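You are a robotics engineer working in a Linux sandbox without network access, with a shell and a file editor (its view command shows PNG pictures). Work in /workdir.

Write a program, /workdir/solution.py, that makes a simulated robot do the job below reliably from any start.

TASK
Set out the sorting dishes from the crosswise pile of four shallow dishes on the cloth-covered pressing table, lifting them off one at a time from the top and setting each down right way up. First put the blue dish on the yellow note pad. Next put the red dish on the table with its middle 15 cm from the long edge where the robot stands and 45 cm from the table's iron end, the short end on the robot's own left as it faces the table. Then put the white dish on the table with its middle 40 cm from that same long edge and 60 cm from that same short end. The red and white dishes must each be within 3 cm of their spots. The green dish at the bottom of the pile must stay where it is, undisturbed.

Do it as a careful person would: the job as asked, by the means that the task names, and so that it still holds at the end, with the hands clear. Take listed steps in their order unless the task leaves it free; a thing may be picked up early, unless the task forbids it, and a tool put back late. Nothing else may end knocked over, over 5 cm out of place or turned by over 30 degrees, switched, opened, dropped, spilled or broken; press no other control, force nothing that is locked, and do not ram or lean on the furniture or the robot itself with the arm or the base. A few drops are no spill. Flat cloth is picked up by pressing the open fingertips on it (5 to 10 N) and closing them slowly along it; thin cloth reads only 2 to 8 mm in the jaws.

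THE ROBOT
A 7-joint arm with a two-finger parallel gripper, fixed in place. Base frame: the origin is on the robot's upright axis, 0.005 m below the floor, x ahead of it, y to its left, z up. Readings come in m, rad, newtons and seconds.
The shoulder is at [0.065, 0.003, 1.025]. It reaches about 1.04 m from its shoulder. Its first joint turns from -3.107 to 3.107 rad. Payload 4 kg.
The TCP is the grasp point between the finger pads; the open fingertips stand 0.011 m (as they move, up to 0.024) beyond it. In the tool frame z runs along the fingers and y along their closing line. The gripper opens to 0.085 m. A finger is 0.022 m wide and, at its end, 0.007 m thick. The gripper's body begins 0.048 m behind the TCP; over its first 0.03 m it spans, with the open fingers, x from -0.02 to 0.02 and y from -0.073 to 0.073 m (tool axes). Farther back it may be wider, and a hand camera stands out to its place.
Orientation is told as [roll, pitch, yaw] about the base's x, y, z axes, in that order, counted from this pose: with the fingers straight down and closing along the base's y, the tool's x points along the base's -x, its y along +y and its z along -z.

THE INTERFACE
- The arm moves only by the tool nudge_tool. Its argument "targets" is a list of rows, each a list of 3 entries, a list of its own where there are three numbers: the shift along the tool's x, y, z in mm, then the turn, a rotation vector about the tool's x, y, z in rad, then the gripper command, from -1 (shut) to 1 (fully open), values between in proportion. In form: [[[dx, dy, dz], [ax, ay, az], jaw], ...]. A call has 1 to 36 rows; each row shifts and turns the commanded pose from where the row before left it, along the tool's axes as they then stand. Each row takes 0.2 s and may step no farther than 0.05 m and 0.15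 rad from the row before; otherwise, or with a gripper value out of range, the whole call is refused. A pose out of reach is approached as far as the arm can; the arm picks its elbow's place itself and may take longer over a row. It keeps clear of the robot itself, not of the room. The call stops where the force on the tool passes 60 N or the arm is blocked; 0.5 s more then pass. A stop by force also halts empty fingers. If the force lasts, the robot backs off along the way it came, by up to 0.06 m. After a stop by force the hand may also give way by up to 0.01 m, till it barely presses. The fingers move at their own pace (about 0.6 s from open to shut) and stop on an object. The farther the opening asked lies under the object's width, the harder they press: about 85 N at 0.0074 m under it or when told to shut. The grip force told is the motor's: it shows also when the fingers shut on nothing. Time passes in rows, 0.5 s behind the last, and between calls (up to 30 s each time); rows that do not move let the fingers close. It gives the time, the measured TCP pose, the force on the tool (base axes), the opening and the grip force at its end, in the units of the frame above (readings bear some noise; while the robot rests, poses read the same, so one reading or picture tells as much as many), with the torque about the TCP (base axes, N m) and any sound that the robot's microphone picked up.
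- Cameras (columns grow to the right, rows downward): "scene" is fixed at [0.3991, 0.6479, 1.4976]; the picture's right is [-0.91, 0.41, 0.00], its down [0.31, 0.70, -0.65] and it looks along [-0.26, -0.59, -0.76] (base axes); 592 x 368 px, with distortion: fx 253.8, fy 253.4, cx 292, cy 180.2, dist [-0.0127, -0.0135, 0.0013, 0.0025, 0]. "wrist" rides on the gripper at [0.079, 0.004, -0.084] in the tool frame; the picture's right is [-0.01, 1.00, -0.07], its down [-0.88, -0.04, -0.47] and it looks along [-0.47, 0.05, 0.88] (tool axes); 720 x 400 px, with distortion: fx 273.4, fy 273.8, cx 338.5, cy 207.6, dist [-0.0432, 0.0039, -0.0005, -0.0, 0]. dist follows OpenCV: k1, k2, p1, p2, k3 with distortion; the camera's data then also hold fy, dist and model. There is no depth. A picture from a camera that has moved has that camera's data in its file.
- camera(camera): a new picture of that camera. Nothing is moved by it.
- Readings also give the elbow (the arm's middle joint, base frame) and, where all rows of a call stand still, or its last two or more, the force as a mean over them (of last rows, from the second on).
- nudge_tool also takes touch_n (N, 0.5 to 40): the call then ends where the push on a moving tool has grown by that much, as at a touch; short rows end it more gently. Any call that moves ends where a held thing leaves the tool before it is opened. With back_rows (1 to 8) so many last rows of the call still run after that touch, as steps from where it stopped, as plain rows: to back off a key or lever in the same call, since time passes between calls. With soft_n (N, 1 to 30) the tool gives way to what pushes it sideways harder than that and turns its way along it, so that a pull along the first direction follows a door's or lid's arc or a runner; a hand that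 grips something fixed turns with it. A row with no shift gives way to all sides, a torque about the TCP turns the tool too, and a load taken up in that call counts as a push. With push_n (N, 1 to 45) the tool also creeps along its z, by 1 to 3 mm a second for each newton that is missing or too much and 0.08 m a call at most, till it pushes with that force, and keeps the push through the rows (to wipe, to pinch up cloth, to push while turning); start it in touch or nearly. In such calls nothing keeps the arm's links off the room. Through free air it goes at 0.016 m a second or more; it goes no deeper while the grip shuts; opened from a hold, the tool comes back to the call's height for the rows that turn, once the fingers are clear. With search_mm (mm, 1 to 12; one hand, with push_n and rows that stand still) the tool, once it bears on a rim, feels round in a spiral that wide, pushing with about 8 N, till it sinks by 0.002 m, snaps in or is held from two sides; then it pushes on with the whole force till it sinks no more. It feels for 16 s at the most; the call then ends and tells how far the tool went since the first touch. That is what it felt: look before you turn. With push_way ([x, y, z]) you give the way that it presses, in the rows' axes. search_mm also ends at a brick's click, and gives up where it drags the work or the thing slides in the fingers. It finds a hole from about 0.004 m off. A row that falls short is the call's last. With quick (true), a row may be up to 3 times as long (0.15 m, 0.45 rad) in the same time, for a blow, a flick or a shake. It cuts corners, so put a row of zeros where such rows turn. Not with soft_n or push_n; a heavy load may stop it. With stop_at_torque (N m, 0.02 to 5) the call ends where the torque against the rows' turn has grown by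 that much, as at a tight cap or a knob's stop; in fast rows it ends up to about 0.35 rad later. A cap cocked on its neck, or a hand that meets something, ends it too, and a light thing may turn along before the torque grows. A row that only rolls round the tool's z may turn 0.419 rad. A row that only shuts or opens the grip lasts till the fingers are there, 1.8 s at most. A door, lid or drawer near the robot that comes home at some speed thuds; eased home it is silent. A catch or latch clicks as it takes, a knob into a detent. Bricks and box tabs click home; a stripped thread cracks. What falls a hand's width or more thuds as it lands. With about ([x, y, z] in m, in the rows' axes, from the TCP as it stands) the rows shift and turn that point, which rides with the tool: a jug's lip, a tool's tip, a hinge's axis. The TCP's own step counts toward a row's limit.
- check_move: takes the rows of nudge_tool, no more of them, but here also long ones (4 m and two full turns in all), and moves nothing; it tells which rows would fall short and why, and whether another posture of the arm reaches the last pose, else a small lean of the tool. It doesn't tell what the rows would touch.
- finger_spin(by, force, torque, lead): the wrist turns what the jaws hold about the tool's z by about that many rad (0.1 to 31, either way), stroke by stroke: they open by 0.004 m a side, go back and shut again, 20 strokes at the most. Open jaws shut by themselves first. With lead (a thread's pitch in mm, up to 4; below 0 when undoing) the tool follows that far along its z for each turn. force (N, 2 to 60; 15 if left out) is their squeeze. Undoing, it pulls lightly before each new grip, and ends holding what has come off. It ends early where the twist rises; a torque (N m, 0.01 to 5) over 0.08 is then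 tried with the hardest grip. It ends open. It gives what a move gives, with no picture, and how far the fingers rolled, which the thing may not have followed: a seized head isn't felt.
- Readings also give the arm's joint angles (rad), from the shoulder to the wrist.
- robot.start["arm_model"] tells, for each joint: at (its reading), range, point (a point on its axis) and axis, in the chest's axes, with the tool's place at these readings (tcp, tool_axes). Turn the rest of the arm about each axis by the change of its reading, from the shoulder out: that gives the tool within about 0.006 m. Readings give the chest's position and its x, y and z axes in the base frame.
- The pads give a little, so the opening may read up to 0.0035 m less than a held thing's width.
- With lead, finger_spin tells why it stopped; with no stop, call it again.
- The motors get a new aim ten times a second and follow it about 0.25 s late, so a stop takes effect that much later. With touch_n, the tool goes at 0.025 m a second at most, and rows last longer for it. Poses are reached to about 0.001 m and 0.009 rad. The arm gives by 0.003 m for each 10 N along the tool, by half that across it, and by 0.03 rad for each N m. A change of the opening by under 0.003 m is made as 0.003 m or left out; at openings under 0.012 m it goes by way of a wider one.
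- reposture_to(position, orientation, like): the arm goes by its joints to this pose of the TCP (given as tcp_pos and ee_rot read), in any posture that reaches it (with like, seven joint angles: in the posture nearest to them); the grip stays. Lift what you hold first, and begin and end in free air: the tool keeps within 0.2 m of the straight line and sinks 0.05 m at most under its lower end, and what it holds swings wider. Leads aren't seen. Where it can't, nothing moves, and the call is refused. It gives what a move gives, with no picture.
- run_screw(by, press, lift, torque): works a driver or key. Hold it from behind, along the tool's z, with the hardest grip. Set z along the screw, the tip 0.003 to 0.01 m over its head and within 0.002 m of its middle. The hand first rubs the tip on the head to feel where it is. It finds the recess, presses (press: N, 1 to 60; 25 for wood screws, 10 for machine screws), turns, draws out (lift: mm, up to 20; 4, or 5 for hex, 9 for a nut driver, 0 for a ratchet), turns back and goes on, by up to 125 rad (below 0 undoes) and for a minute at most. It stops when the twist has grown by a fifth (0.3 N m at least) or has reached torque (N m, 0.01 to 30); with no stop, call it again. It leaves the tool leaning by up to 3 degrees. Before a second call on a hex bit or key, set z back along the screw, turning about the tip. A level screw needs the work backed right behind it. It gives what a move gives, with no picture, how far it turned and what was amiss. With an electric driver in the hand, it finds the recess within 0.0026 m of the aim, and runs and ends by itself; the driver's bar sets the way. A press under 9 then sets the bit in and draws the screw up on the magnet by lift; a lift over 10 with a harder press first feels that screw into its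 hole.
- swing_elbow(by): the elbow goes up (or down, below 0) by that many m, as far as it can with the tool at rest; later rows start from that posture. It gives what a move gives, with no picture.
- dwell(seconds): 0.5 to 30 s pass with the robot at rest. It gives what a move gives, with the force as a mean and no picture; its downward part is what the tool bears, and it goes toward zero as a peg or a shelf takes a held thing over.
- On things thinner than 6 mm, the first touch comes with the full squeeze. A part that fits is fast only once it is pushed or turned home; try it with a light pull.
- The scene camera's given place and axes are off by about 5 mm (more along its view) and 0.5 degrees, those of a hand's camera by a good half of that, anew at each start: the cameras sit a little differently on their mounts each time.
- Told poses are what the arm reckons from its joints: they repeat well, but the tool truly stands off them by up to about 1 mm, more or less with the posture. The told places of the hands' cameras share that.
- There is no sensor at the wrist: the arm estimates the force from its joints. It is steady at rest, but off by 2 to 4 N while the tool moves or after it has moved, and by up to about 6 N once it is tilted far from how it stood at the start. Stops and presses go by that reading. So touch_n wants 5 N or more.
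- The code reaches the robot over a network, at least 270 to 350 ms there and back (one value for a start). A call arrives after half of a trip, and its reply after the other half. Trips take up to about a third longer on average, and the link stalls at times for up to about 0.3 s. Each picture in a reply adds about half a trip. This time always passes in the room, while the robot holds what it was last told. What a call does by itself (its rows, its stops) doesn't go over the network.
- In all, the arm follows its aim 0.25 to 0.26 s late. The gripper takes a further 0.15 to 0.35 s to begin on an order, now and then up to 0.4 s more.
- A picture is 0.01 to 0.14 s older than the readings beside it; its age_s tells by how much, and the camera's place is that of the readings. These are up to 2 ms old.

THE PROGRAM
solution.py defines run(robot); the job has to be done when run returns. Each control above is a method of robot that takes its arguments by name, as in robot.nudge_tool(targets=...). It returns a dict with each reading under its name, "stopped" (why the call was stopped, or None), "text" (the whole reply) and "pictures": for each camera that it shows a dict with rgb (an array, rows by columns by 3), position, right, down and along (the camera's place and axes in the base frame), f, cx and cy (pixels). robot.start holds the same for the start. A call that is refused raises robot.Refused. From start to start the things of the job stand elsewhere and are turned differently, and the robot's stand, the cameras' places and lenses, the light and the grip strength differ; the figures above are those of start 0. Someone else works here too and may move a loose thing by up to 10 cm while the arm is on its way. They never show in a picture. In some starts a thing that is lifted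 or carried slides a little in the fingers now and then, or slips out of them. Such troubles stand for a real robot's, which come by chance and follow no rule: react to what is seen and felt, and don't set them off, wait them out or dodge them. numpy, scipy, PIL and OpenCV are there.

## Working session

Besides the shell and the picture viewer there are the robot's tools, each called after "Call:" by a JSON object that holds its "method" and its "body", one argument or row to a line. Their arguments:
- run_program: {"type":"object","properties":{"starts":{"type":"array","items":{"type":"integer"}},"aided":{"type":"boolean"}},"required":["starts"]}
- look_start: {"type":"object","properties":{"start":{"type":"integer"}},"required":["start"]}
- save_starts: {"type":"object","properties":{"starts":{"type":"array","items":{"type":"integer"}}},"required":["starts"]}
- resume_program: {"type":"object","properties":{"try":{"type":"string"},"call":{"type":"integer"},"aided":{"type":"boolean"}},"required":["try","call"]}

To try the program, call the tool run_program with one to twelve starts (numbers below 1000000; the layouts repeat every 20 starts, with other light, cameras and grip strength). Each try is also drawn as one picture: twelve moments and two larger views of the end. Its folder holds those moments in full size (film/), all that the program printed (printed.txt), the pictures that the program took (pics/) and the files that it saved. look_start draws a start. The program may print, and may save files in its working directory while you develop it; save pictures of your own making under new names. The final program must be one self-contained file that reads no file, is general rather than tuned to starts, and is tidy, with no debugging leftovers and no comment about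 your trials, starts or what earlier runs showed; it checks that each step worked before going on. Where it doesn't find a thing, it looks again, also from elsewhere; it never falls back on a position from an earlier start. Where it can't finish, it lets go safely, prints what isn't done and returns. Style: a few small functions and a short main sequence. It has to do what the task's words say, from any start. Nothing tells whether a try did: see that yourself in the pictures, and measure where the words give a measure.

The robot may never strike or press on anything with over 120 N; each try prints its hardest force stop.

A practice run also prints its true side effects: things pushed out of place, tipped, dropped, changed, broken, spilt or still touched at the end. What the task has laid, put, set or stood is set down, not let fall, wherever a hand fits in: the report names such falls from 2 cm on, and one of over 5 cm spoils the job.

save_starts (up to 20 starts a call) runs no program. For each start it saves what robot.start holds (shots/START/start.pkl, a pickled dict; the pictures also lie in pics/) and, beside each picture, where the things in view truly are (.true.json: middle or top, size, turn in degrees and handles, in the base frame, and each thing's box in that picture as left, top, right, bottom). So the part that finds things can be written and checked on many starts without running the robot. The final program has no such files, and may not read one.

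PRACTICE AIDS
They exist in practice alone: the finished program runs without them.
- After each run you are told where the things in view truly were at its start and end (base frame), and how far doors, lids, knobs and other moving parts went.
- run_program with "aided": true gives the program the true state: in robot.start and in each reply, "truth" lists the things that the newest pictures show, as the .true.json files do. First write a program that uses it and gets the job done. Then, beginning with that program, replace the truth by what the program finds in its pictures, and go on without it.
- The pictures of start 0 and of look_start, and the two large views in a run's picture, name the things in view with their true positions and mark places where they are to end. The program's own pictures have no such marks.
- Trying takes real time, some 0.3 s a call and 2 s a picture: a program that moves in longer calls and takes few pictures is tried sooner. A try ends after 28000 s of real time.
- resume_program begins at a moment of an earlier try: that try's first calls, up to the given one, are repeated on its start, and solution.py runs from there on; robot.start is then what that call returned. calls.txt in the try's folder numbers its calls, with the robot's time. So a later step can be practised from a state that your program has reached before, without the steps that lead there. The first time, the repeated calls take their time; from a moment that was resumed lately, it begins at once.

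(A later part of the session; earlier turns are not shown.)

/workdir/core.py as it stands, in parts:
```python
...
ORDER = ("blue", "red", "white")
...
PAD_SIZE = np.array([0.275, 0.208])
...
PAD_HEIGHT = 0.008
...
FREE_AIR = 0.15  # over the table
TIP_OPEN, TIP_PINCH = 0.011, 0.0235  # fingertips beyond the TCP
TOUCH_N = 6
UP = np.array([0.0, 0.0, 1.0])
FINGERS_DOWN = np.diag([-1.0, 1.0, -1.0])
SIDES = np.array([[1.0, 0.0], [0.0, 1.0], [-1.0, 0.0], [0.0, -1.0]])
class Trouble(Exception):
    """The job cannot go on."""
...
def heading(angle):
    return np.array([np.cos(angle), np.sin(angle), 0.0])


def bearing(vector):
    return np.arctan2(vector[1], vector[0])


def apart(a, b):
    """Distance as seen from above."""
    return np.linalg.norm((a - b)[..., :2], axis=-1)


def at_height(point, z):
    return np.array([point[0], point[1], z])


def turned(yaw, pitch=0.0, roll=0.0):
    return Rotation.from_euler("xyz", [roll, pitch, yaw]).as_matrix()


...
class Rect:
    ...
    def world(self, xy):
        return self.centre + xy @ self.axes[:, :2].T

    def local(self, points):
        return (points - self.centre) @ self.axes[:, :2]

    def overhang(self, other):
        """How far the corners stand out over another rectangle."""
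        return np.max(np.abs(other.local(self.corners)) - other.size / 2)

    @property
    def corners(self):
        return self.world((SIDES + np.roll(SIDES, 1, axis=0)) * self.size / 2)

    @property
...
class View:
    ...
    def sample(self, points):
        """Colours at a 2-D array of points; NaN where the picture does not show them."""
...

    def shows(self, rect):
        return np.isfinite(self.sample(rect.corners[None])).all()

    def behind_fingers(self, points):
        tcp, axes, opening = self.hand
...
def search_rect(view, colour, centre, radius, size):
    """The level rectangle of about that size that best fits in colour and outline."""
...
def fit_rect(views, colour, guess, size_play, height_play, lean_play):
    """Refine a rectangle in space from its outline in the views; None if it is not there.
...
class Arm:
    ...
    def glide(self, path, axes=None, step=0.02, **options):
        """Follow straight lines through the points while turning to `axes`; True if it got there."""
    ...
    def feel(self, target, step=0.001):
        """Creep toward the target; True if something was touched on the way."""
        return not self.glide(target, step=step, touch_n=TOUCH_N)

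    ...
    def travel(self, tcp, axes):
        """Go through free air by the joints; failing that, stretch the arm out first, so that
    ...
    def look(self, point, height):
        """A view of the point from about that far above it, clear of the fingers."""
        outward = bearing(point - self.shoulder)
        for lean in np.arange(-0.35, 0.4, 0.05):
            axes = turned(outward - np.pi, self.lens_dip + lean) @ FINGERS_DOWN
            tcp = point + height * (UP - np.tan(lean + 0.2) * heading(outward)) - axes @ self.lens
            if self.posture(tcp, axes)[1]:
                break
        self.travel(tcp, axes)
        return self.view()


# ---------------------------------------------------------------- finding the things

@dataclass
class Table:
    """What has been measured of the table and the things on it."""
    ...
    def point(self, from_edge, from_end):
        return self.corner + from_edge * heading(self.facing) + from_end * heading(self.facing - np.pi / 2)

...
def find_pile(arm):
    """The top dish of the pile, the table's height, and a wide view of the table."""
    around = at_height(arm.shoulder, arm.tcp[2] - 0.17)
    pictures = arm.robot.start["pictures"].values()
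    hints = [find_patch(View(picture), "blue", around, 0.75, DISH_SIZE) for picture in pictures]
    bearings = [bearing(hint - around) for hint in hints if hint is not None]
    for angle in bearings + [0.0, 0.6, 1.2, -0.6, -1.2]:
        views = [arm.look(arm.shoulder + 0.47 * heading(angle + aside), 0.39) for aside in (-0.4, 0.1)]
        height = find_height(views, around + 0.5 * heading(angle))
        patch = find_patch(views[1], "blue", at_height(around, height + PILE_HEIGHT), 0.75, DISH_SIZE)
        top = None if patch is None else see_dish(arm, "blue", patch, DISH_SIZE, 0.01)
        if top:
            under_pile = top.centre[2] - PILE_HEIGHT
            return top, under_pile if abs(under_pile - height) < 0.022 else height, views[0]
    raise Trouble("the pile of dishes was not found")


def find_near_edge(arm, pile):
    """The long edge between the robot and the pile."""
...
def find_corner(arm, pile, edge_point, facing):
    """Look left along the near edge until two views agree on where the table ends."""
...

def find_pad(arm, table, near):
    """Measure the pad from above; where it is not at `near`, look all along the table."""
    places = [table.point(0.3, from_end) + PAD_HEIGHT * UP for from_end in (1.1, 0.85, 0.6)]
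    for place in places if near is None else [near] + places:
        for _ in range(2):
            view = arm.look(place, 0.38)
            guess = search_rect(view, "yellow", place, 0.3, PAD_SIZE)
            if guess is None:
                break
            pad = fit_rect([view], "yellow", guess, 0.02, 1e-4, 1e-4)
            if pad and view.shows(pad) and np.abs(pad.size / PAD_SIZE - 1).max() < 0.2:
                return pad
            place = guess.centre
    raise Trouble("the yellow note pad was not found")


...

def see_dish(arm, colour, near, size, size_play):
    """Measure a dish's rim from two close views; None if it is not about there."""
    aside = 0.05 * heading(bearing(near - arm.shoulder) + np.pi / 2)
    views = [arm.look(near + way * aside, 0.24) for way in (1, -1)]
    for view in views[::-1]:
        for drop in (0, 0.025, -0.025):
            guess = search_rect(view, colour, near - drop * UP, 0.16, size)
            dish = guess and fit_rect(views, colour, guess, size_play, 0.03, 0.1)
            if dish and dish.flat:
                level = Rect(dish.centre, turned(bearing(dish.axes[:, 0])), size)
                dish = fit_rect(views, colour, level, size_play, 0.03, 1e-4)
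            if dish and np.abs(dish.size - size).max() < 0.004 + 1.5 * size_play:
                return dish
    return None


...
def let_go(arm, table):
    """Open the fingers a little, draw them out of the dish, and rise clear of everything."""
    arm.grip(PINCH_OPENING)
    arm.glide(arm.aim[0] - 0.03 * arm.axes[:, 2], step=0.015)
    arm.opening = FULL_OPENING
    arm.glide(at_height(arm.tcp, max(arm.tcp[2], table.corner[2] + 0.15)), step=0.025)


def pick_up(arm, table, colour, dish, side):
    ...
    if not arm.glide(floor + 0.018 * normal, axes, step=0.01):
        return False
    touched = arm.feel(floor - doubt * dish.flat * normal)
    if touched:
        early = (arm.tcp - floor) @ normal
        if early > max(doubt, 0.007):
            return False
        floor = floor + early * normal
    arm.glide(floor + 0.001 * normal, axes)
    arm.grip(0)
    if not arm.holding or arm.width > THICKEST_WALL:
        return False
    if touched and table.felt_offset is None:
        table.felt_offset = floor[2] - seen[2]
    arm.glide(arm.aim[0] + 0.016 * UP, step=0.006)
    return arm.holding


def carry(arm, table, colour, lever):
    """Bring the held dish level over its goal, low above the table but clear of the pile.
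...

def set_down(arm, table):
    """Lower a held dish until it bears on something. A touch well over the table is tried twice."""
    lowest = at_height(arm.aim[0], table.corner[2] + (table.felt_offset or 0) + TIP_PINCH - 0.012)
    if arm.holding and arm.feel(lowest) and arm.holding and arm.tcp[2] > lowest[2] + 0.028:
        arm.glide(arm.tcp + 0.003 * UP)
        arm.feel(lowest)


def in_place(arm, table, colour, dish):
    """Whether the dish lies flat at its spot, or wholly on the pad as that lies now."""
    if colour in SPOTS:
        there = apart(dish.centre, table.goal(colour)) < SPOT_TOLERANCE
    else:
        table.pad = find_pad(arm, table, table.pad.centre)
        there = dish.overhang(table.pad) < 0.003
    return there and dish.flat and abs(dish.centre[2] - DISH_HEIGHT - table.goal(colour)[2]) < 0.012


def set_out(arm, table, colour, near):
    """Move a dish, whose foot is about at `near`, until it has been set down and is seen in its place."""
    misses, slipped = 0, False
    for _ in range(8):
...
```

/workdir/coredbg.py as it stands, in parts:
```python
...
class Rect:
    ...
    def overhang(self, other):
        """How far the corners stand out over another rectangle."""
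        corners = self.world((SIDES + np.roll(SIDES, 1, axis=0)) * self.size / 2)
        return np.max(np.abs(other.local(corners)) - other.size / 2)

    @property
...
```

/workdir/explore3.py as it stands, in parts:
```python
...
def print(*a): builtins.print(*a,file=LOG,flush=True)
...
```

```bash
cd /workdir && python - <<'E'
s=open('core.py').read()
def rep(a,b):
    global s
    assert s.count(a)==1,(s.count(a),a)
    s=s.replace(a,b)
rep('''    def shows(self, rect):
        return np.isfinite(self.sample(rect.corners[None])).all()

''','')
rep('''        return np.max(np.abs(other.local(self.corners)) - other.size / 2)

    @property
    def corners(self):
        return self.world((SIDES + np.roll(SIDES, 1, axis=0)) * self.size / 2)
''','''        corners = self.world((SIDES + np.roll(SIDES, 1, axis=0)) * self.size / 2)
        return np.max(np.abs(other.local(corners)) - other.size / 2)
''')
rep('''TOUCH_N = 6
''','''PEEL = 0.045  # the closing fingers tip a dish up by this angle, so that it frees the one below
TOUCH_N = 6
''')
rep('''        self.travel(tcp, axes)
        return self.view()
''','''        self.travel(tcp, axes)
        return self.view()

    def look_twice(self, point, height):
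        """Two views of the point, from its left and from its right."""
        aside = 0.05 * heading(bearing(point - self.shoulder) + np.pi / 2)
        return [self.look(point + way * aside, height) for way in (1, -1)]
''')
rep('''"""The top dish of the pile, the table's height, and a wide view of the table."""''','''"""The top dish of the pile, and the table's height."""''')
rep(''' else height, views[0]''',''' else height''')
a=s.index('def find_pad('); b=s.index('def see_dish(')
s=s[:a]+'''def find_pad(arm, table):
    """Seek the pad where it was last seen, then all along the table.
    Two views must agree on it, as they do not on anything yellow that is off the table."""
    places = [(table.point(0.27, from_end) + PAD_HEIGHT * UP, 0.25) for from_end in (1.05, 0.85, 1.2, 0.6)]
    for place, radius in ([(table.pad.centre, 0.13)] if table.pad else []) + places:
        views = arm.look_twice(place, 0.38)
        for view in views:
            guess = search_rect(view, "yellow", place, radius, PAD_SIZE)
            pad, again = (guess and fit_rect([each], "yellow", guess, 0.02, 1e-4, 1e-4) for each in views)
            if pad and again and apart(pad.centre, again.centre) < 0.012:
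                return pad
    raise Trouble("the yellow note pad was not found")


def measure_table(arm):
    top, height = find_pile(arm)
    pile = at_height(top.centre, height)
    edge_point, facing = find_near_edge(arm, pile)
    table = Table(find_corner(arm, pile, edge_point, facing), facing, pile, top.size)
    table.pad = find_pad(arm, table)
    return table


'''+s[b:]
rep('''    aside = 0.05 * heading(bearing(near - arm.shoulder) + np.pi / 2)
    views = [arm.look(near + way * aside, 0.24) for way in (1, -1)]
''','''    views = arm.look_twice(near, 0.24)
''')
rep('''    arm.glide(floor + 0.001 * normal, axes)
''','''    arm.glide(floor + 0.0015 * normal, axes @ turned(0, 0, -PEEL))
''')
a=s.index('def set_down('); b=s.index('def in_place(')
s=s[:a]+'''def set_down(arm, table):
    """Lower a held dish until it bears on something; False if it still hangs in the air.
    A touch well over the table is tried twice."""
    lowest = at_height(arm.aim[0], table.corner[2] + (table.felt_offset or 0) + TIP_PINCH - 0.012)
    touched = arm.holding and arm.feel(lowest)
    if touched and arm.holding and arm.tcp[2] > lowest[2] + 0.028:
        arm.glide(arm.tcp + 0.003 * UP)
        touched = arm.feel(lowest)
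    return touched or not arm.holding


def give_up(arm, table):
    """Set a held dish down on the last spot, which is free until the end, and let go."""
    if arm.holding:
        arm.glide(at_height(arm.tcp, table.corner[2] + FREE_AIR))
        carry(arm, table, ORDER[-1], table.dish_size[1] / 2)
    if set_down(arm, table):
        let_go(arm, table)


'''+s[b:]
rep('''            set_down(arm, table)
            near =''','''            if not set_down(arm, table):
                raise Trouble(f"nothing bore the {colour} dish at its place")
            near =''')
rep('''            set_down(arm, table)
            let_go(arm, table)
''','''            give_up(arm, table)
''')
open('core.py','w').write(s)
E
python - <<'E'
import sys; sys.path.insert(0,'/workdir')
from core import *
print(np.allclose(turned(0.3,0,0.045)@FINGERS_DOWN, turned(0.3)@FINGERS_DOWN@turned(0,0,-0.045)))
E
cd /workdir; cat core.py suffix.py > solution.py; grep -n "left the tool" -B4 -A1 runs/008_start55/log.txt | cut -c1-110;  grep "see_dish" runs/008_start55/log.txt | cut -c1-110
```

```text
True
92-nudge_ 1 t 111.1 [0.3191, 0.267, 0.9945] [0.002, -0.005, -2.423] w 0.0261 q [0.771, 0.213, -0.031, 1.792, 0
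93-nudge_ 1 t 112.8 [0.3192, 0.2672, 0.9946] [0.002, -0.003, -2.423] w 0.0032 q [0.771, 0.213, -0.031, 1.792, 
94-nudge_ 3 t 114.2 [0.319, 0.2668, 1.0109] [0.002, -0.003, -2.423] w 0.0032 q [0.77, 0.195, -0.033, 1.758, 0.
95-## pick_up ['red'] True
96:nudge_ 17 t 118.4 [0.0889, 0.494, 0.9872] [0.005, -0.003, -2.423] w 0.0 q [1.381, 0.504, -0.209, 1.395, 0.1
97-## carry ['red'] None
--
121-nudge_ 3 t 154.0 [0.1839, 0.3849, 0.9819] [-0.002, 0.0, 0.707] w 0.0032 q [1.192, 0.295, -0.086, 1.724, 0.
122-## pick_up ['red'] True
123-nudge_ 1 t 155.0 [0.1837, 0.3842, 0.9875] [-0.002, 0.0, 0.707] w 0.0032 q [1.19, 0.29, -0.087, 1.714, 0.02
124-nudge_ 1 t 156.2 [0.1837, 0.3844, 0.9873] [-0.002, 0.0, 0.707] w 0.0032 q [1.19, 0.29, -0.087, 1.714, 0.02
125:nudge_ 3 t 157.6 [0.1473, 0.4255, 0.9877] [-0.003, 0.0, 0.707] w 0.0 q [1.281, 0.358, -0.119, 1.614, 0.047
126-## carry ['red'] None
## see_dish ['blue'] Rect [0.3495 0.233  0.9883] yaw 131.6 tilt 0.0 [0.1264 0.0889]
## see_dish ['blue'] Rect [0.3496 0.233  0.9899] yaw 131.5 tilt 0.0 [0.1255 0.0885]
## see_dish ['blue'] Rect [0.7022 0.1734 0.9546] yaw 105.5 tilt 0.0 [0.126  0.0888]
## see_dish ['red'] Rect [0.3498 0.2331 0.9747] yaw 41.6 tilt 0.0 [0.128  0.0914]
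## see_dish ['red'] Rect [0.1617 0.4197 0.9465] yaw 41.0 tilt 0.0 [0.1283 0.0912]
## see_dish ['red'] Rect [0.1453 0.4389 0.945 ] yaw 40.2 tilt 0.0 [0.129  0.0922]
## see_dish ['red'] Rect [0.1241 0.4631 0.9456] yaw 40.4 tilt 0.0 [0.1286 0.0918]
## see_dish ['white'] Rect [0.35   0.2331 0.9608] yaw 131.7 tilt 0.0 [0.128  0.0911]
## see_dish ['white'] Rect [0.4117 0.5129 0.9466] yaw 131.3 tilt 0.0 [0.1278 0.0905]
## see_dish ['blue'] Rect [0.7021 0.1733 0.9552] yaw 105.2 tilt 0.0 [0.1256 0.0887]
## see_dish ['red'] Rect [0.124  0.4631 0.9457] yaw 40.3 tilt 0.0 [0.1285 0.0917]
```

Call:
{"method": "run_program", "body": {
  "starts": [47,54,60,62,64,65,68,70,71,76,78,87],
  "aided": true
}}

```text
start 47: the program crashed; ended at 87 s after 41 calls; force stops 0; side effects: none; picture: runs/018_start47/film.png
truly, at the start (base frame, m): button shell dish middle [0.464, 0.224, 0.986], turned 131.0 degrees; yellow note pad middle [0.702, -0.08, 0.94], turned -64.0 degrees; snap dish middle [0.464, 0.224, 0.971], turned 41.0 degrees; pressing table top top [0.517, 0.43, 0.936], turned 41.0 degrees; eyelet dish middle [0.464, 0.224, 0.957], turned 131.0 degrees; pearl button middle [0.421, 0.213, 0.941], turned 41.0 degrees; button dish middle [0.464, 0.224, 0.943], turned 41.0 degrees
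truly, at the end (base frame, m): button shell dish middle [0.707, -0.092, 0.951], turned 82.0 degrees; yellow note pad middle [0.702, -0.08, 0.94], turned -64.0 degrees; snap dish middle [0.465, 0.224, 0.971], turned 41.0 degrees; pressing table top top [0.517, 0.43, 0.936], turned 41.0 degrees; eyelet dish middle [0.465, 0.224, 0.957], turned 131.0 degrees; button dish middle [0.464, 0.224, 0.943], turned 41.0 degrees
Traceback (most recent call last):
  File "solution.py", line 734, in run
    _truth(robot.start); _run(_R(robot)); print(_n, _notes)
                         ~~~~^^^^^^^^^^^
  File "solution.py", line 680, in run
    set_out(arm, table, colour, table.seat(colour))
    ~~~~~~~^^^^^^^^^^^^^^^^^^^^^^^^^^^^^^^^^^^^^^^^
  File "solution.py", line 659, in set_out
    elif not slipped and in_place(arm, table, colour, dish):
                         ~~~~~~~~^^^^^^^^^^^^^^^^^^^^^^^^^^
  File "solution.py", line 706, in g
    r = f(*a, **k); c = [x for x in a if isinstance(x, str)]; _log('##', name, c, _short(r))
  File "solution.py", line 646, in in_place
    table.pad = find_pad(arm, table, table.pad.centre)
                ~~~~~~~~^^^^^^^^^^^^^^^^^^^^^^^^^^^^^^
  File "solution.py", line 706, in g
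    r = f(*a, **k); c = [x for x in a if isinstance(x, str)]; _log('##', name, c, _short(r))
TypeError: find_pad() takes 2 positional arguments but 3 were given

start 54: the program crashed; ended at 88 s after 42 calls; force stops 0; side effects: none; picture: runs/018_start54/film.png
truly, at the start (base frame, m): button shell dish middle [0.362, 0.25, 0.995], turned 137.0 degrees; yellow note pad middle [0.635, -0.003, 0.951], turned -178.0 degrees; snap dish middle [0.362, 0.25, 0.981], turned 47.0 degrees; pressing table top top [0.393, 0.46, 0.947], turned 47.0 degrees; eyelet dish middle [0.362, 0.25, 0.967], turned 137.0 degrees; button dish middle [0.362, 0.25, 0.954], turned 47.0 degrees
truly, at the end (base frame, m): button shell dish middle [0.633, -0.015, 0.962], turned 137.0 degrees; yellow note pad middle [0.635, -0.003, 0.951], turned -178.0 degrees; snap dish middle [0.362, 0.25, 0.981], turned 47.0 degrees; pressing table top top [0.393, 0.46, 0.947], turned 47.0 degrees; eyelet dish middle [0.362, 0.25, 0.967], turned 137.0 degrees; button dish middle [0.362, 0.25, 0.954], turned 47.0 degrees
truly, parts that move: table iron steam key slides from 0 (shut) to 4 (open) mm: -0 at the start, -0 to -0 on the way, -0 at the end
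Traceback (most recent call last):
  File "solution.py", line 734, in run
    _truth(robot.start); _run(_R(robot)); print(_n, _notes)
                         ~~~~^^^^^^^^^^^
  File "solution.py", line 680, in run
    set_out(arm, table, colour, table.seat(colour))
    ~~~~~~~^^^^^^^^^^^^^^^^^^^^^^^^^^^^^^^^^^^^^^^^
  File "solution.py", line 659, in set_out
    elif not slipped and in_place(arm, table, colour, dish):
                         ~~~~~~~~^^^^^^^^^^^^^^^^^^^^^^^^^^
  File "solution.py", line 706, in g
    r = f(*a, **k); c = [x for x in a if isinstance(x, str)]; _log('##', name, c, _short(r))
  File "solution.py", line 646, in in_place
    table.pad = find_pad(arm, table, table.pad.centre)
                ~~~~~~~~^^^^^^^^^^^^^^^^^^^^^^^^^^^^^^
  File "solution.py", line 706, in g
    r = f(*a, **k); c = [x for x in a if isinstance(x, str)]; _log('##', name, c, _short(r))
TypeError: find_pad() takes 2 positional arguments but 3 were given

start 60: the program crashed; ended at 89 s after 41 calls; force stops 0; side effects: none; picture: runs/018_start60/film.png
truly, at the start (base frame, m): button shell dish middle [0.397, 0.313, 0.999], turned 141.0 degrees; yellow note pad middle [0.734, 0.03, 0.954], turned 52.0 degrees; snap dish middle [0.397, 0.313, 0.985], turned 51.0 degrees; pressing table top top [0.415, 0.524, 0.95], turned 51.0 degrees; eyelet dish middle [0.397, 0.313, 0.971], turned 141.0 degrees; pearl button middle [0.356, 0.295, 0.956], turned 51.0 degrees; button dish middle [0.397, 0.313, 0.957], turned 51.0 degrees
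truly, at the end (base frame, m): button shell dish middle [0.746, 0.038, 0.966], turned 94.0 degrees; yellow note pad middle [0.734, 0.03, 0.954], turned 52.0 degrees; snap dish middle [0.397, 0.313, 0.985], turned 51.0 degrees; pressing table top top [0.415, 0.524, 0.95], turned 51.0 degrees; eyelet dish middle [0.397, 0.313, 0.971], turned 141.0 degrees
truly, parts that move: table iron steam key slides from 0 (shut) to 4 (open) mm: -0 at the start, -0 to -0 on the way, -0 at the end
Traceback (most recent call last):
  File "solution.py", line 734, in run
    _truth(robot.start); _run(_R(robot)); print(_n, _notes)
                         ~~~~^^^^^^^^^^^
  File "solution.py", line 680, in run
    set_out(arm, table, colour, table.seat(colour))
    ~~~~~~~^^^^^^^^^^^^^^^^^^^^^^^^^^^^^^^^^^^^^^^^
  File "solution.py", line 659, in set_out
    elif not slipped and in_place(arm, table, colour, dish):
                         ~~~~~~~~^^^^^^^^^^^^^^^^^^^^^^^^^^
  File "solution.py", line 706, in g
    r = f(*a, **k); c = [x for x in a if isinstance(x, str)]; _log('##', name, c, _short(r))
  File "solution.py", line 646, in in_place
    table.pad = find_pad(arm, table, table.pad.centre)
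                ~~~~~~~~^^^^^^^^^^^^^^^^^^^^^^^^^^^^^^
  File "solution.py", line 706, in g
    r = f(*a, **k); c = [x for x in a if isinstance(x, str)]; _log('##', name, c, _short(r))
TypeError: find_pad() takes 2 positional arguments but 3 were given

start 62: the program crashed; ended at 86 s after 40 calls; force stops 0; side effects: none; picture: runs/018_start62/film.png
truly, at the start (base frame, m): button shell dish middle [0.398, 0.246, 1.0], turned 129.0 degrees; yellow note pad middle [0.622, 0.081, 0.956], turned 118.0 degrees; snap dish middle [0.398, 0.246, 0.986], turned 39.0 degrees; pressing table top top [0.459, 0.449, 0.952], turned 39.0 degrees; eyelet dish middle [0.398, 0.246, 0.972], turned 129.0 degrees; button dish middle [0.398, 0.246, 0.959], turned 39.0 degrees
truly, at the end (base frame, m): button shell dish middle [0.614, 0.093, 0.966], turned 129.0 degrees; yellow note pad middle [0.622, 0.081, 0.956], turned 118.0 degrees; snap dish middle [0.398, 0.246, 0.986], turned 39.0 degrees; pressing table top top [0.459, 0.449, 0.952], turned 39.0 degrees; eyelet dish middle [0.398, 0.246, 0.972], turned 129.0 degrees; pearl button middle [0.442, 0.255, 0.957], turned 39.0 degrees; button dish middle [0.398, 0.246, 0.959], turned 39.0 degrees; pencil middle [0.831, 0.344, 0.955], turned 39.0 degrees
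truly, parts that move: table iron steam key slides from 0 (shut) to 4 (open) mm: -0 at the start, -0 to -0 on the way, -0 at the end
Traceback (most recent call last):
  File "solution.py", line 734, in run
    _truth(robot.start); _run(_R(robot)); print(_n, _notes)
                         ~~~~^^^^^^^^^^^
  File "solution.py", line 680, in run
    set_out(arm, table, colour, table.seat(colour))
    ~~~~~~~^^^^^^^^^^^^^^^^^^^^^^^^^^^^^^^^^^^^^^^^
  File "solution.py", line 659, in set_out
    elif not slipped and in_place(arm, table, colour, dish):
                         ~~~~~~~~^^^^^^^^^^^^^^^^^^^^^^^^^^
  File "solution.py", line 706, in g
    r = f(*a, **k); c = [x for x in a if isinstance(x, str)]; _log('##', name, c, _short(r))
  File "solution.py", line 646, in in_place
    table.pad = find_pad(arm, table, table.pad.centre)
                ~~~~~~~~^^^^^^^^^^^^^^^^^^^^^^^^^^^^^^
  File "solution.py", line 706, in g
    r = f(*a, **k); c = [x for x in a if isinstance(x, str)]; _log('##', name, c, _short(r))
TypeError: find_pad() takes 2 positional arguments but 3 were given

start 64: the program crashed; ended at 86 s after 39 calls; force stops 0; side effects: none; picture: runs/018_start64/film.png
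truly, at the start (base frame, m): button shell dish middle [0.373, 0.232, 1.0], turned 130.0 degrees; yellow note pad middle [0.732, 0.065, 0.954], turned -31.0 degrees; snap dish middle [0.373, 0.232, 0.986], turned 40.0 degrees; pressing table top top [0.431, 0.436, 0.95], turned 40.0 degrees; eyelet dish middle [0.373, 0.232, 0.972], turned 130.0 degrees; button dish middle [0.373, 0.232, 0.957], turned 40.0 degrees
truly, at the end (base frame, m): button shell dish middle [0.744, 0.056, 0.966], turned 95.0 degrees; yellow note pad middle [0.732, 0.065, 0.954], turned -31.0 degrees; snap dish middle [0.373, 0.232, 0.986], turned 40.0 degrees; pressing table top top [0.431, 0.436, 0.95], turned 40.0 degrees; eyelet dish middle [0.373, 0.232, 0.972], turned 130.0 degrees; button dish middle [0.373, 0.232, 0.957], turned 40.0 degrees
Traceback (most recent call last):
  File "solution.py", line 734, in run
    _truth(robot.start); _run(_R(robot)); print(_n, _notes)
                         ~~~~^^^^^^^^^^^
  File "solution.py", line 680, in run
    set_out(arm, table, colour, table.seat(colour))
    ~~~~~~~^^^^^^^^^^^^^^^^^^^^^^^^^^^^^^^^^^^^^^^^
  File "solution.py", line 659, in set_out
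    elif not slipped and in_place(arm, table, colour, dish):
                         ~~~~~~~~^^^^^^^^^^^^^^^^^^^^^^^^^^
  File "solution.py", line 706, in g
    r = f(*a, **k); c = [x for x in a if isinstance(x, str)]; _log('##', name, c, _short(r))
  File "solution.py", line 646, in in_place
    table.pad = find_pad(arm, table, table.pad.centre)
                ~~~~~~~~^^^^^^^^^^^^^^^^^^^^^^^^^^^^^^
  File "solution.py", line 706, in g
    r = f(*a, **k); c = [x for x in a if isinstance(x, str)]; _log('##', name, c, _short(r))
TypeError: find_pad() takes 2 positional arguments but 3 were given

start 65: the program crashed; ended at 84 s after 42 calls; force stops 0; side effects: none; picture: runs/018_start65/film.png
truly, at the start (base frame, m): button shell dish middle [0.341, 0.263, 0.994], turned 140.0 degrees; yellow note pad middle [0.581, 0.077, 0.95], turned -52.0 degrees; snap dish middle [0.341, 0.263, 0.98], turned 50.0 degrees; pressing table top top [0.361, 0.474, 0.946], turned 50.0 degrees; eyelet dish middle [0.341, 0.263, 0.967], turned 140.0 degrees; pearl button middle [0.3, 0.245, 0.952], turned 50.0 degrees; button dish middle [0.341, 0.263, 0.953], turned 50.0 degrees
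truly, at the end (base frame, m): button shell dish middle [0.595, 0.067, 0.961], turned 140.0 degrees; yellow note pad middle [0.581, 0.077, 0.95], turned -52.0 degrees; snap dish middle [0.341, 0.263, 0.98], turned 50.0 degrees; pressing table top top [0.361, 0.474, 0.946], turned 50.0 degrees; eyelet dish middle [0.341, 0.263, 0.967], turned 140.0 degrees; pearl button middle [0.382, 0.281, 0.952], turned 50.0 degrees; button dish middle [0.341, 0.263, 0.953], turned 50.0 degrees
truly, parts that move: table iron steam key slides from 0 (shut) to 4 (open) mm: -0 at the start, -0 to -0 on the way, -0 at the end
Traceback (most recent call last):
  File "solution.py", line 734, in run
    _truth(robot.start); _run(_R(robot)); print(_n, _notes)
                         ~~~~^^^^^^^^^^^
  File "solution.py", line 680, in run
    set_out(arm, table, colour, table.seat(colour))
    ~~~~~~~^^^^^^^^^^^^^^^^^^^^^^^^^^^^^^^^^^^^^^^^
  File "solution.py", line 659, in set_out
    elif not slipped and in_place(arm, table, colour, dish):
                         ~~~~~~~~^^^^^^^^^^^^^^^^^^^^^^^^^^
  File "solution.py", line 706, in g
    r = f(*a, **k); c = [x for x in a if isinstance(x, str)]; _log('##', name, c, _short(r))
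  File "solution.py", line 646, in in_place
    table.pad = find_pad(arm, table, table.pad.centre)
                ~~~~~~~~^^^^^^^^^^^^^^^^^^^^^^^^^^^^^^
  File "solution.py", line 706, in g
    r = f(*a, **k); c = [x for x in a if isinstance(x, str)]; _log('##', name, c, _short(r))
TypeError: find_pad() takes 2 positional arguments but 3 were given

start 68: the program crashed; ended at 86 s after 43 calls; force stops 0; side effects: none; picture: runs/018_start68/film.png
truly, at the start (base frame, m): button shell dish middle [0.356, 0.257, 0.99], turned 133.0 degrees; yellow note pad middle [0.685, 0.027, 0.947], turned -124.0 degrees; snap dish middle [0.356, 0.257, 0.977], turned 43.0 degrees; pressing table top top [0.403, 0.464, 0.943], turned 43.0 degrees; eyelet dish middle [0.356, 0.257, 0.963], turned 133.0 degrees; button dish middle [0.356, 0.257, 0.95], turned 43.0 degrees; pencil middle [0.575, 0.323, 0.946], turned 43.0 degrees
truly, at the end (base frame, m): button shell dish middle [0.685, 0.019, 0.957], turned 133.0 degrees; yellow note pad middle [0.685, 0.027, 0.947], turned -124.0 degrees; snap dish middle [0.356, 0.257, 0.977], turned 43.0 degrees; pressing table top top [0.403, 0.464, 0.943], turned 43.0 degrees; eyelet dish middle [0.356, 0.257, 0.963], turned 133.0 degrees; pencil middle [0.575, 0.323, 0.946], turned 43.0 degrees; button dish middle [0.356, 0.257, 0.95], turned 43.0 degrees
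truly, parts that move: table iron steam key slides from 0 (shut) to 4 (open) mm: -0 at the start, -0 to -0 on the way, -0 at the end
Traceback (most recent call last):
  File "solution.py", line 734, in run
    _truth(robot.start); _run(_R(robot)); print(_n, _notes)
                         ~~~~^^^^^^^^^^^
  File "solution.py", line 680, in run
    set_out(arm, table, colour, table.seat(colour))
    ~~~~~~~^^^^^^^^^^^^^^^^^^^^^^^^^^^^^^^^^^^^^^^^
  File "solution.py", line 659, in set_out
    elif not slipped and in_place(arm, table, colour, dish):
                         ~~~~~~~~^^^^^^^^^^^^^^^^^^^^^^^^^^
  File "solution.py", line 706, in g
    r = f(*a, **k); c = [x for x in a if isinstance(x, str)]; _log('##', name, c, _short(r))
  File "solution.py", line 646, in in_place
    table.pad = find_pad(arm, table, table.pad.centre)
                ~~~~~~~~^^^^^^^^^^^^^^^^^^^^^^^^^^^^^^
  File "solution.py", line 706, in g
    r = f(*a, **k); c = [x for x in a if isinstance(x, str)]; _log('##', name, c, _short(r))
TypeError: find_pad() takes 2 positional arguments but 3 were given

start 70: the program crashed; ended at 94 s after 46 calls; force stops 0; side effects: none; picture: runs/018_start70/film.png
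truly, at the start (base frame, m): button shell dish middle [0.303, 0.303, 1.004], turned 142.0 degrees; yellow note pad middle [0.556, 0.118, 0.957], turned -27.0 degrees; snap dish middle [0.303, 0.303, 0.989], turned 52.0 degrees; pressing table top top [0.318, 0.515, 0.953], turned 52.0 degrees; eyelet dish middle [0.303, 0.303, 0.975], turned 142.0 degrees; button dish middle [0.303, 0.303, 0.96], turned 52.0 degrees
truly, at the end (base frame, m): button shell dish middle [0.566, 0.113, 0.968], turned 142.0 degrees; yellow note pad middle [0.556, 0.118, 0.957], turned -27.0 degrees; snap dish middle [0.304, 0.304, 0.989], turned 52.0 degrees; pressing table top top [0.318, 0.515, 0.953], turned 52.0 degrees; eyelet dish middle [0.303, 0.304, 0.975], turned 142.0 degrees; button dish middle [0.303, 0.303, 0.96], turned 52.0 degrees
Traceback (most recent call last):
  File "solution.py", line 734, in run
    _truth(robot.start); _run(_R(robot)); print(_n, _notes)
                         ~~~~^^^^^^^^^^^
  File "solution.py", line 680, in run
    set_out(arm, table, colour, table.seat(colour))
    ~~~~~~~^^^^^^^^^^^^^^^^^^^^^^^^^^^^^^^^^^^^^^^^
  File "solution.py", line 659, in set_out
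    elif not slipped and in_place(arm, table, colour, dish):
                         ~~~~~~~~^^^^^^^^^^^^^^^^^^^^^^^^^^
  File "solution.py", line 706, in g
    r = f(*a, **k); c = [x for x in a if isinstance(x, str)]; _log('##', name, c, _short(r))
  File "solution.py", line 646, in in_place
    table.pad = find_pad(arm, table, table.pad.centre)
                ~~~~~~~~^^^^^^^^^^^^^^^^^^^^^^^^^^^^^^
  File "solution.py", line 706, in g
    r = f(*a, **k); c = [x for x in a if isinstance(x, str)]; _log('##', name, c, _short(r))
TypeError: find_pad() takes 2 positional arguments but 3 were given

start 71: the program crashed; ended at 126 s after 61 calls; force stops 0; side effects: none; picture: runs/018_start71/film.png
truly, at the start (base frame, m): button shell dish middle [0.374, 0.232, 1.004], turned 136.0 degrees; yellow note pad middle [0.724, 0.039, 0.958], turned 171.0 degrees; snap dish middle [0.374, 0.232, 0.99], turned 46.0 degrees; pressing table top top [0.409, 0.441, 0.954], turned 46.0 degrees; eyelet dish middle [0.374, 0.232, 0.976], turned 136.0 degrees; button dish middle [0.374, 0.232, 0.961], turned 46.0 degrees
truly, at the end (base frame, m): button shell dish middle [0.714, 0.041, 0.969], turned 94.0 degrees; yellow note pad middle [0.724, 0.039, 0.958], turned 171.0 degrees; snap dish middle [0.374, 0.232, 0.99], turned 46.0 degrees; pressing table top top [0.409, 0.441, 0.954], turned 46.0 degrees; eyelet dish middle [0.374, 0.232, 0.976], turned 136.0 degrees; button dish middle [0.374, 0.232, 0.961], turned 46.0 degrees
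truly, parts that move: table iron steam key slides from 0 (shut) to 4 (open) mm: -0 at the start, -0 to -0 on the way, -0 at the end
Traceback (most recent call last):
  File "solution.py", line 734, in run
    _truth(robot.start); _run(_R(robot)); print(_n, _notes)
                         ~~~~^^^^^^^^^^^
  File "solution.py", line 680, in run
    set_out(arm, table, colour, table.seat(colour))
    ~~~~~~~^^^^^^^^^^^^^^^^^^^^^^^^^^^^^^^^^^^^^^^^
  File "solution.py", line 659, in set_out
    elif not slipped and in_place(arm, table, colour, dish):
                         ~~~~~~~~^^^^^^^^^^^^^^^^^^^^^^^^^^
  File "solution.py", line 706, in g
    r = f(*a, **k); c = [x for x in a if isinstance(x, str)]; _log('##', name, c, _short(r))
  File "solution.py", line 646, in in_place
    table.pad = find_pad(arm, table, table.pad.centre)
                ~~~~~~~~^^^^^^^^^^^^^^^^^^^^^^^^^^^^^^
  File "solution.py", line 706, in g
    r = f(*a, **k); c = [x for x in a if isinstance(x, str)]; _log('##', name, c, _short(r))
TypeError: find_pad() takes 2 positional arguments but 3 were given

start 76: the program crashed; ended at 91 s after 43 calls; force stops 0; side effects: none; picture: runs/018_start76/film.png
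truly, at the start (base frame, m): button shell dish middle [0.369, 0.224, 0.999], turned 130.0 degrees; yellow note pad middle [0.684, 0.035, 0.952], turned 73.0 degrees; snap dish middle [0.369, 0.224, 0.984], turned 40.0 degrees; pressing table top top [0.424, 0.428, 0.948], turned 40.0 degrees; eyelet dish middle [0.369, 0.224, 0.97], turned 130.0 degrees; pearl button middle [0.325, 0.213, 0.954], turned 40.0 degrees; button dish middle [0.369, 0.224, 0.956], turned 40.0 degrees
truly, at the end (base frame, m): button shell dish middle [0.689, 0.043, 0.964], turned 131.0 degrees; yellow note pad middle [0.684, 0.035, 0.952], turned 73.0 degrees; snap dish middle [0.369, 0.224, 0.984], turned 40.0 degrees; pressing table top top [0.424, 0.428, 0.948], turned 40.0 degrees; eyelet dish middle [0.369, 0.224, 0.97], turned 130.0 degrees; button dish middle [0.369, 0.224, 0.956], turned 40.0 degrees
truly, parts that move: table iron steam key slides from 0 (shut) to 4 (open) mm: -0 at the start, -0 to -0 on the way, -0 at the end
Traceback (most recent call last):
  File "solution.py", line 734, in run
    _truth(robot.start); _run(_R(robot)); print(_n, _notes)
                         ~~~~^^^^^^^^^^^
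  File "solution.py", line 680, in run
    set_out(arm, table, colour, table.seat(colour))
    ~~~~~~~^^^^^^^^^^^^^^^^^^^^^^^^^^^^^^^^^^^^^^^^
  File "solution.py", line 659, in set_out
    elif not slipped and in_place(arm, table, colour, dish):
                         ~~~~~~~~^^^^^^^^^^^^^^^^^^^^^^^^^^
  File "solution.py", line 706, in g
    r = f(*a, **k); c = [x for x in a if isinstance(x, str)]; _log('##', name, c, _short(r))
  File "solution.py", line 646, in in_place
    table.pad = find_pad(arm, table, table.pad.centre)
                ~~~~~~~~^^^^^^^^^^^^^^^^^^^^^^^^^^^^^^
  File "solution.py", line 706, in g
    r = f(*a, **k); c = [x for x in a if isinstance(x, str)]; _log('##', name, c, _short(r))
TypeError: find_pad() takes 2 positional arguments but 3 were given

start 78: the program crashed; ended at 128 s after 56 calls; force stops 0; side effects: none; picture: runs/018_start78/film.png
truly, at the start (base frame, m): button shell dish middle [0.364, 0.189, 0.987], turned 130.0 degrees; yellow note pad middle [0.634, -0.094, 0.945], turned 59.0 degrees; snap dish middle [0.364, 0.189, 0.974], turned 40.0 degrees; pressing table top top [0.421, 0.394, 0.94], turned 40.0 degrees; eyelet dish middle [0.364, 0.189, 0.96], turned 130.0 degrees; button dish middle [0.364, 0.189, 0.947], turned 40.0 degrees
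truly, at the end (base frame, m): button shell dish middle [0.641, -0.084, 0.955], turned 129.0 degrees; yellow note pad middle [0.634, -0.094, 0.945], turned 59.0 degrees; snap dish middle [0.364, 0.19, 0.974], turned 40.0 degrees; pressing table top top [0.421, 0.394, 0.94], turned 40.0 degrees; eyelet dish middle [0.364, 0.19, 0.96], turned 130.0 degrees; button dish middle [0.364, 0.189, 0.947], turned 40.0 degrees
truly, parts that move: table iron steam key slides from 0 (shut) to 4 (open) mm: -0 at the start, -0 to -0 on the way, -0 at the end
Traceback (most recent call last):
  File "solution.py", line 734, in run
    _truth(robot.start); _run(_R(robot)); print(_n, _notes)
                         ~~~~^^^^^^^^^^^
  File "solution.py", line 680, in run
    set_out(arm, table, colour, table.seat(colour))
    ~~~~~~~^^^^^^^^^^^^^^^^^^^^^^^^^^^^^^^^^^^^^^^^
  File "solution.py", line 659, in set_out
    elif not slipped and in_place(arm, table, colour, dish):
                         ~~~~~~~~^^^^^^^^^^^^^^^^^^^^^^^^^^
  File "solution.py", line 706, in g
    r = f(*a, **k); c = [x for x in a if isinstance(x, str)]; _log('##', name, c, _short(r))
  File "solution.py", line 646, in in_place
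    table.pad = find_pad(arm, table, table.pad.centre)
                ~~~~~~~~^^^^^^^^^^^^^^^^^^^^^^^^^^^^^^
  File "solution.py", line 706, in g
    r = f(*a, **k); c = [x for x in a if isinstance(x, str)]; _log('##', name, c, _short(r))
TypeError: find_pad() takes 2 positional arguments but 3 were given

start 87: the program crashed; ended at 86 s after 40 calls; force stops 0; side effects: none; picture: runs/018_start87/film.png
truly, at the start (base frame, m): button shell dish middle [0.464, 0.224, 0.986], turned 131.0 degrees; yellow note pad middle [0.702, -0.079, 0.94], turned -64.0 degrees; snap dish middle [0.464, 0.224, 0.971], turned 41.0 degrees; pressing table top top [0.517, 0.43, 0.936], turned 41.0 degrees; eyelet dish middle [0.464, 0.224, 0.957], turned 131.0 degrees; pearl button middle [0.421, 0.213, 0.941], turned 41.0 degrees; button dish middle [0.464, 0.224, 0.943], turned 41.0 degrees; pearl button middle [0.447, 0.183, 0.941], turned 41.0 degrees
truly, at the end (base frame, m): button shell dish middle [0.708, -0.093, 0.951], turned 82.0 degrees; yellow note pad middle [0.702, -0.079, 0.94], turned -64.0 degrees; snap dish middle [0.464, 0.224, 0.971], turned 41.0 degrees; pressing table top top [0.517, 0.43, 0.936], turned 41.0 degrees; eyelet dish middle [0.464, 0.224, 0.957], turned 131.0 degrees; pearl button middle [0.447, 0.183, 0.941], turned 41.0 degrees; button dish middle [0.464, 0.224, 0.943], turned 41.0 degrees; pearl button middle [0.421, 0.213, 0.941], turned 41.0 degrees
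truly, parts that move: table iron steam key slides from 0 (shut) to 4 (open) mm: -0 at the start, -0 to -0 on the way, -0 at the end
Traceback (most recent call last):
  File "solution.py", line 734, in run
    _truth(robot.start); _run(_R(robot)); print(_n, _notes)
                         ~~~~^^^^^^^^^^^
  File "solution.py", line 680, in run
    set_out(arm, table, colour, table.seat(colour))
    ~~~~~~~^^^^^^^^^^^^^^^^^^^^^^^^^^^^^^^^^^^^^^^^
  File "solution.py", line 659, in set_out
    elif not slipped and in_place(arm, table, colour, dish):
                         ~~~~~~~~^^^^^^^^^^^^^^^^^^^^^^^^^^
  File "solution.py", line 706, in g
    r = f(*a, **k); c = [x for x in a if isinstance(x, str)]; _log('##', name, c, _short(r))
  File "solution.py", line 646, in in_place
    table.pad = find_pad(arm, table, table.pad.centre)
                ~~~~~~~~^^^^^^^^^^^^^^^^^^^^^^^^^^^^^^
  File "solution.py", line 706, in g
    r = f(*a, **k); c = [x for x in a if isinstance(x, str)]; _log('##', name, c, _short(r))
TypeError: find_pad() takes 2 positional arguments but 3 were given
```

```bash
cd /workdir && sed -i 's/find_pad(arm, table, table.pad.centre)/find_pad(arm, table)/' core.py && cat core.py suffix.py > solution.py && grep -n "find_pad(" core.py; for s in 71 78; do echo == $s; sed -n '/choose_wall/,$p' runs/018_start$s/log.txt | grep -v "^view\|search_rect\|^repost" | sed 's/ q \[[^]]*\]//' | cut -c1-125 | sed -n '5,32p'; done; for d in runs/018_*; do echo -n "$(grep -c "search_rect \['yel" $d/log.txt) "; done
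```

```text
481:def find_pad(arm, table):
500:    table.pad = find_pad(arm, table)
646:        table.pad = find_pad(arm, table)
== 71
nudge_ 32 t 59.8 [0.3456, 0.201, 1.023] [0.005, 0.0, -0.765] w 0.026 stopped in row 23: the force on the tool changed by as m
nudge_ 1 t 60.8 [0.3442, 0.2003, 1.0244] [0.04, 0.0, -0.763] w 0.026 None
nudge_ 1 t 62.4 [0.3441, 0.2003, 1.0242] [0.042, 0.0, -0.765] w 0.0028 None
nudge_ 3 t 63.9 [0.344, 0.2001, 1.0405] [0.043, 0.0, -0.764] w 0.0028 None
## pick_up ['blue'] True
nudge_ 19 t 66.2 [0.4805, 0.1314, 1.0396] [0.018, 0.002, -1.071] w 0.0 stopped in row 8: the held thing left the tool; the co
## carry ['blue'] None
nudge_ 1 t 67.6 [0.4806, 0.1314, 1.0396] [0.018, 0.002, -1.071] w 0.026 None
nudge_ 2 t 68.9 [0.4802, 0.131, 1.0701] [0.019, 0.002, -1.072] w 0.026 None
nudge_ 2 t 70.5 [0.4799, 0.1311, 1.1043] [0.019, 0.002, -1.072] w 0.0851 None
## fit_rect ['blue'] Rect [0.518  0.1887 0.9668] yaw 121.1 tilt 0.8 [0.1188 0.0869]
## fit_rect ['blue'] Rect [0.5177 0.1889 0.9663] yaw 121.1 tilt 0.0 [0.119  0.0871]
## see_dish ['blue'] Rect [0.5177 0.1889 0.9663] yaw 121.1 tilt 0.0 [0.119  0.0871]
## choose_wall ['blue'] [0. 1.]
nudge_ 5 t 88.1 [0.48, 0.1662, 1.0134] [-0.002, 0.004, -1.032] w 0.0255 None
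## fit_rect ['blue'] Rect [0.5199 0.1905 0.9665] yaw 121.6 tilt 0.0 [0.119  0.0873]
nudge_ 2 t 89.8 [0.4829, 0.1679, 0.997] [0.0, 0.003, -1.023] w 0.0255 None
nudge_ 22 t 94.8 [0.4828, 0.1675, 0.981] [0.0, 0.003, -1.023] w 0.0255 stopped in row 21: the force on the tool changed by as
nudge_ 1 t 95.9 [0.4827, 0.1675, 0.9817] [0.04, -0.002, -1.014] w 0.0255 None
nudge_ 1 t 97.6 [0.4828, 0.168, 0.9829] [0.04, -0.002, -1.016] w 0.0028 None
nudge_ 3 t 99.1 [0.4825, 0.1674, 0.9983] [0.041, -0.002, -1.014] w 0.0028 None
## pick_up ['blue'] True
nudge_ 5 t 100.9 [0.4825, 0.1676, 1.0403] [0.04, -0.002, -1.016] w 0.0028 None
nudge_ 1 t 101.9 [0.483, 0.1674, 1.0398] [0.002, -0.002, -1.016] w 0.0028 None
nudge_ 12 t 105.2 [0.6696, 0.037, 1.0139] [-0.002, -0.005, -1.508] w 0.0028 None
## carry ['blue'] None
nudge_ 24 t 110.8 [0.6699, 0.0373, 0.9902] [0.0, -0.004, -1.508] w 0.0028 None
nudge_ 24 t 112.8 [0.6699, 0.0373, 0.9901] [0.0, -0.004, -1.508] w 0.0028 stopped in row 6: the force on the tool changed by 
== 78
nudge_ 31 t 57.5 [0.3275, 0.1595, 1.0068] [0.002, -0.003, -0.876] w 0.026 stopped in row 13: the force on the tool changed by
nudge_ 1 t 58.6 [0.3271, 0.1596, 1.0076] [0.04, 0.0, -0.885] w 0.026 None
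nudge_ 1 t 60.2 [0.3271, 0.1597, 1.0078] [0.04, 0.0, -0.885] w 0.0032 None
nudge_ 3 t 61.7 [0.3274, 0.1591, 1.0245] [0.04, 0.0, -0.885] w 0.0032 None
## pick_up ['blue'] True
nudge_ 20 t 66.5 [0.6039, -0.1136, 0.9954] [0.0, 0.001, -0.89] w 0.0032 None
## carry ['blue'] None
nudge_ 25 t 67.4 [0.6035, -0.1131, 0.9957] [0.0, 0.0, -0.89] w 0.0 stopped in row 1: the held thing left the tool; the comman
nudge_ 1 t 68.8 [0.6035, -0.1131, 0.9957] [0.0, 0.0, -0.89] w 0.026 None
nudge_ 3 t 70.3 [0.603, -0.113, 1.0265] [0.002, 0.0, -0.89] w 0.026 None
nudge_ 3 t 72.2 [0.6028, -0.1124, 1.0783] [0.0, 0.0, -0.89] w 0.0851 None
## fit_rect ['blue'] Rect [ 0.6455 -0.0788  0.9538] yaw 128.8 tilt 1.2 [0.1304 0.0921]
## fit_rect ['blue'] Rect [ 0.6455 -0.0785  0.9539] yaw 128.9 tilt 0.0 [0.1304 0.0921]
## see_dish ['blue'] Rect [ 0.6455 -0.0785  0.9539] yaw 128.9 tilt 0.0 [0.1304 0.0921]
## choose_wall ['blue'] [0. 1.]
nudge_ 4 t 94.0 [0.6098, -0.1071, 1.011] [-0.003, 0.002, -0.895] w 0.0264 None
## fit_rect ['blue'] Rect [ 0.6436 -0.0807  0.9538] yaw 128.8 tilt 0.0 [0.1304 0.0919]
nudge_ 2 t 95.8 [0.6077, -0.1088, 0.9936] [-0.003, 0.002, -0.895] w 0.0264 None
nudge_ 23 t 101.5 [0.6082, -0.1087, 0.9755] [0.005, -0.002, -0.896] w 0.0264 stopped in row 23: the force on the tool changed
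nudge_ 1 t 102.5 [0.6072, -0.1096, 0.9762] [0.037, 0.0, -0.893] w 0.0264 None
nudge_ 1 t 104.3 [0.6071, -0.1098, 0.9765] [0.037, 0.0, -0.893] w 0.0032 None
nudge_ 3 t 105.8 [0.6074, -0.1102, 0.9928] [0.037, 0.0, -0.895] w 0.0032 None
## pick_up ['blue'] True
nudge_ 1 t 106.8 [0.6044, -0.112, 0.9967] [-0.003, 0.002, -0.895] w 0.0032 None
## carry ['blue'] None
nudge_ 25 t 112.8 [0.6042, -0.1115, 0.9765] [-0.002, 0.0, -0.895] w 0.0032 stopped in row 25: the force on the tool changed b
nudge_ 1 t 114.3 [0.6043, -0.1115, 0.9765] [-0.002, 0.0, -0.895] w 0.026 None
nudge_ 3 t 115.8 [0.6048, -0.1109, 1.0068] [-0.002, 0.0, -0.895] w 0.026 None
1 1 1 1 1 1 1 1 1 1 1 1 
```

Call:
{"method": "run_program", "body": {
  "starts": [54,47],
  "aided": true
}}

```text
start 54: the program ran to its end; ended at 217 s after 107 calls; force stops 0; side effects: none; picture: runs/019_start54/film.png
truly, at the start (base frame, m): button shell dish middle [0.362, 0.25, 0.995], turned 137.0 degrees; yellow note pad middle [0.635, -0.003, 0.951], turned -178.0 degrees; snap dish middle [0.362, 0.25, 0.981], turned 47.0 degrees; pressing table top top [0.393, 0.46, 0.947], turned 47.0 degrees; eyelet dish middle [0.362, 0.25, 0.967], turned 137.0 degrees; button dish middle [0.362, 0.25, 0.954], turned 47.0 degrees
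truly, at the end (base frame, m): button shell dish middle [0.633, -0.015, 0.962], turned 137.0 degrees; yellow note pad middle [0.635, -0.003, 0.951], turned -178.0 degrees; snap dish middle [0.11, 0.449, 0.954], turned 47.0 degrees; pressing table top top [0.393, 0.46, 0.947], turned 47.0 degrees; eyelet dish middle [0.396, 0.529, 0.954], turned 137.0 degrees; pearl button middle [0.347, 0.264, 0.952], turned 47.0 degrees; pearl button middle [0.32, 0.234, 0.952], turned 47.0 degrees; pearl button middle [0.375, 0.293, 0.952], turned 47.0 degrees; button dish middle [0.362, 0.25, 0.954], turned 47.0 degrees; pearl button middle [0.377, 0.236, 0.952], turned 47.0 degrees; pearl button middle [0.35, 0.207, 0.952], turned 47.0 degrees; pearl button middle [0.404, 0.266, 0.952], turned 47.0 degrees; table iron steam key middle [0.229, 0.798, 1.104], slid to -0.0 (shut 0.0, open 0.004)
truly, parts that move: table iron steam key slides from 0 (shut) to 4 (open) mm: -0 at the start, -0 to -0 on the way, -0 at the end
The blue, red and white dishes are in their places.
[32] ['refused', 'refused', 'refused', 'refused', 'refused', 'refused', 'refused']
red [-6.  1.] white [-2.  5.] blue -25 green 0.0 pad 0 [0.66, 1.26]

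start 47: the program ran to its end; ended at 210 s after 100 calls; force stops 0; side effects: none; picture: runs/019_start47/film.png
truly, at the start (base frame, m): button shell dish middle [0.464, 0.224, 0.986], turned 131.0 degrees; yellow note pad middle [0.702, -0.08, 0.94], turned -64.0 degrees; snap dish middle [0.464, 0.224, 0.971], turned 41.0 degrees; pressing table top top [0.517, 0.43, 0.936], turned 41.0 degrees; eyelet dish middle [0.464, 0.224, 0.957], turned 131.0 degrees; pearl button middle [0.421, 0.213, 0.941], turned 41.0 degrees; button dish middle [0.464, 0.224, 0.943], turned 41.0 degrees
truly, at the end (base frame, m): button shell dish middle [0.707, -0.091, 0.951], turned 82.0 degrees; yellow note pad middle [0.702, -0.08, 0.94], turned -64.0 degrees; snap dish middle [0.237, 0.446, 0.943], turned 41.0 degrees; pressing table top top [0.517, 0.43, 0.936], turned 41.0 degrees; eyelet dish middle [0.526, 0.498, 0.943], turned 137.0 degrees; pearl button middle [0.421, 0.213, 0.941], turned 41.0 degrees; pearl button middle [0.451, 0.239, 0.941], turned 41.0 degrees; pearl button middle [0.481, 0.266, 0.941], turned 41.0 degrees; button dish middle [0.465, 0.224, 0.943], turned 41.0 degrees; pearl button middle [0.448, 0.183, 0.941], turned 41.0 degrees; pearl button middle [0.478, 0.209, 0.941], turned 41.0 degrees; pearl button middle [0.508, 0.236, 0.941], turned 41.0 degrees
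The blue, red and white dishes are in their places.
[32] []
red [-6.  4.] white [-4.  5.] blue -37 green 1.0 pad 0 [0.66, 1.26]
```

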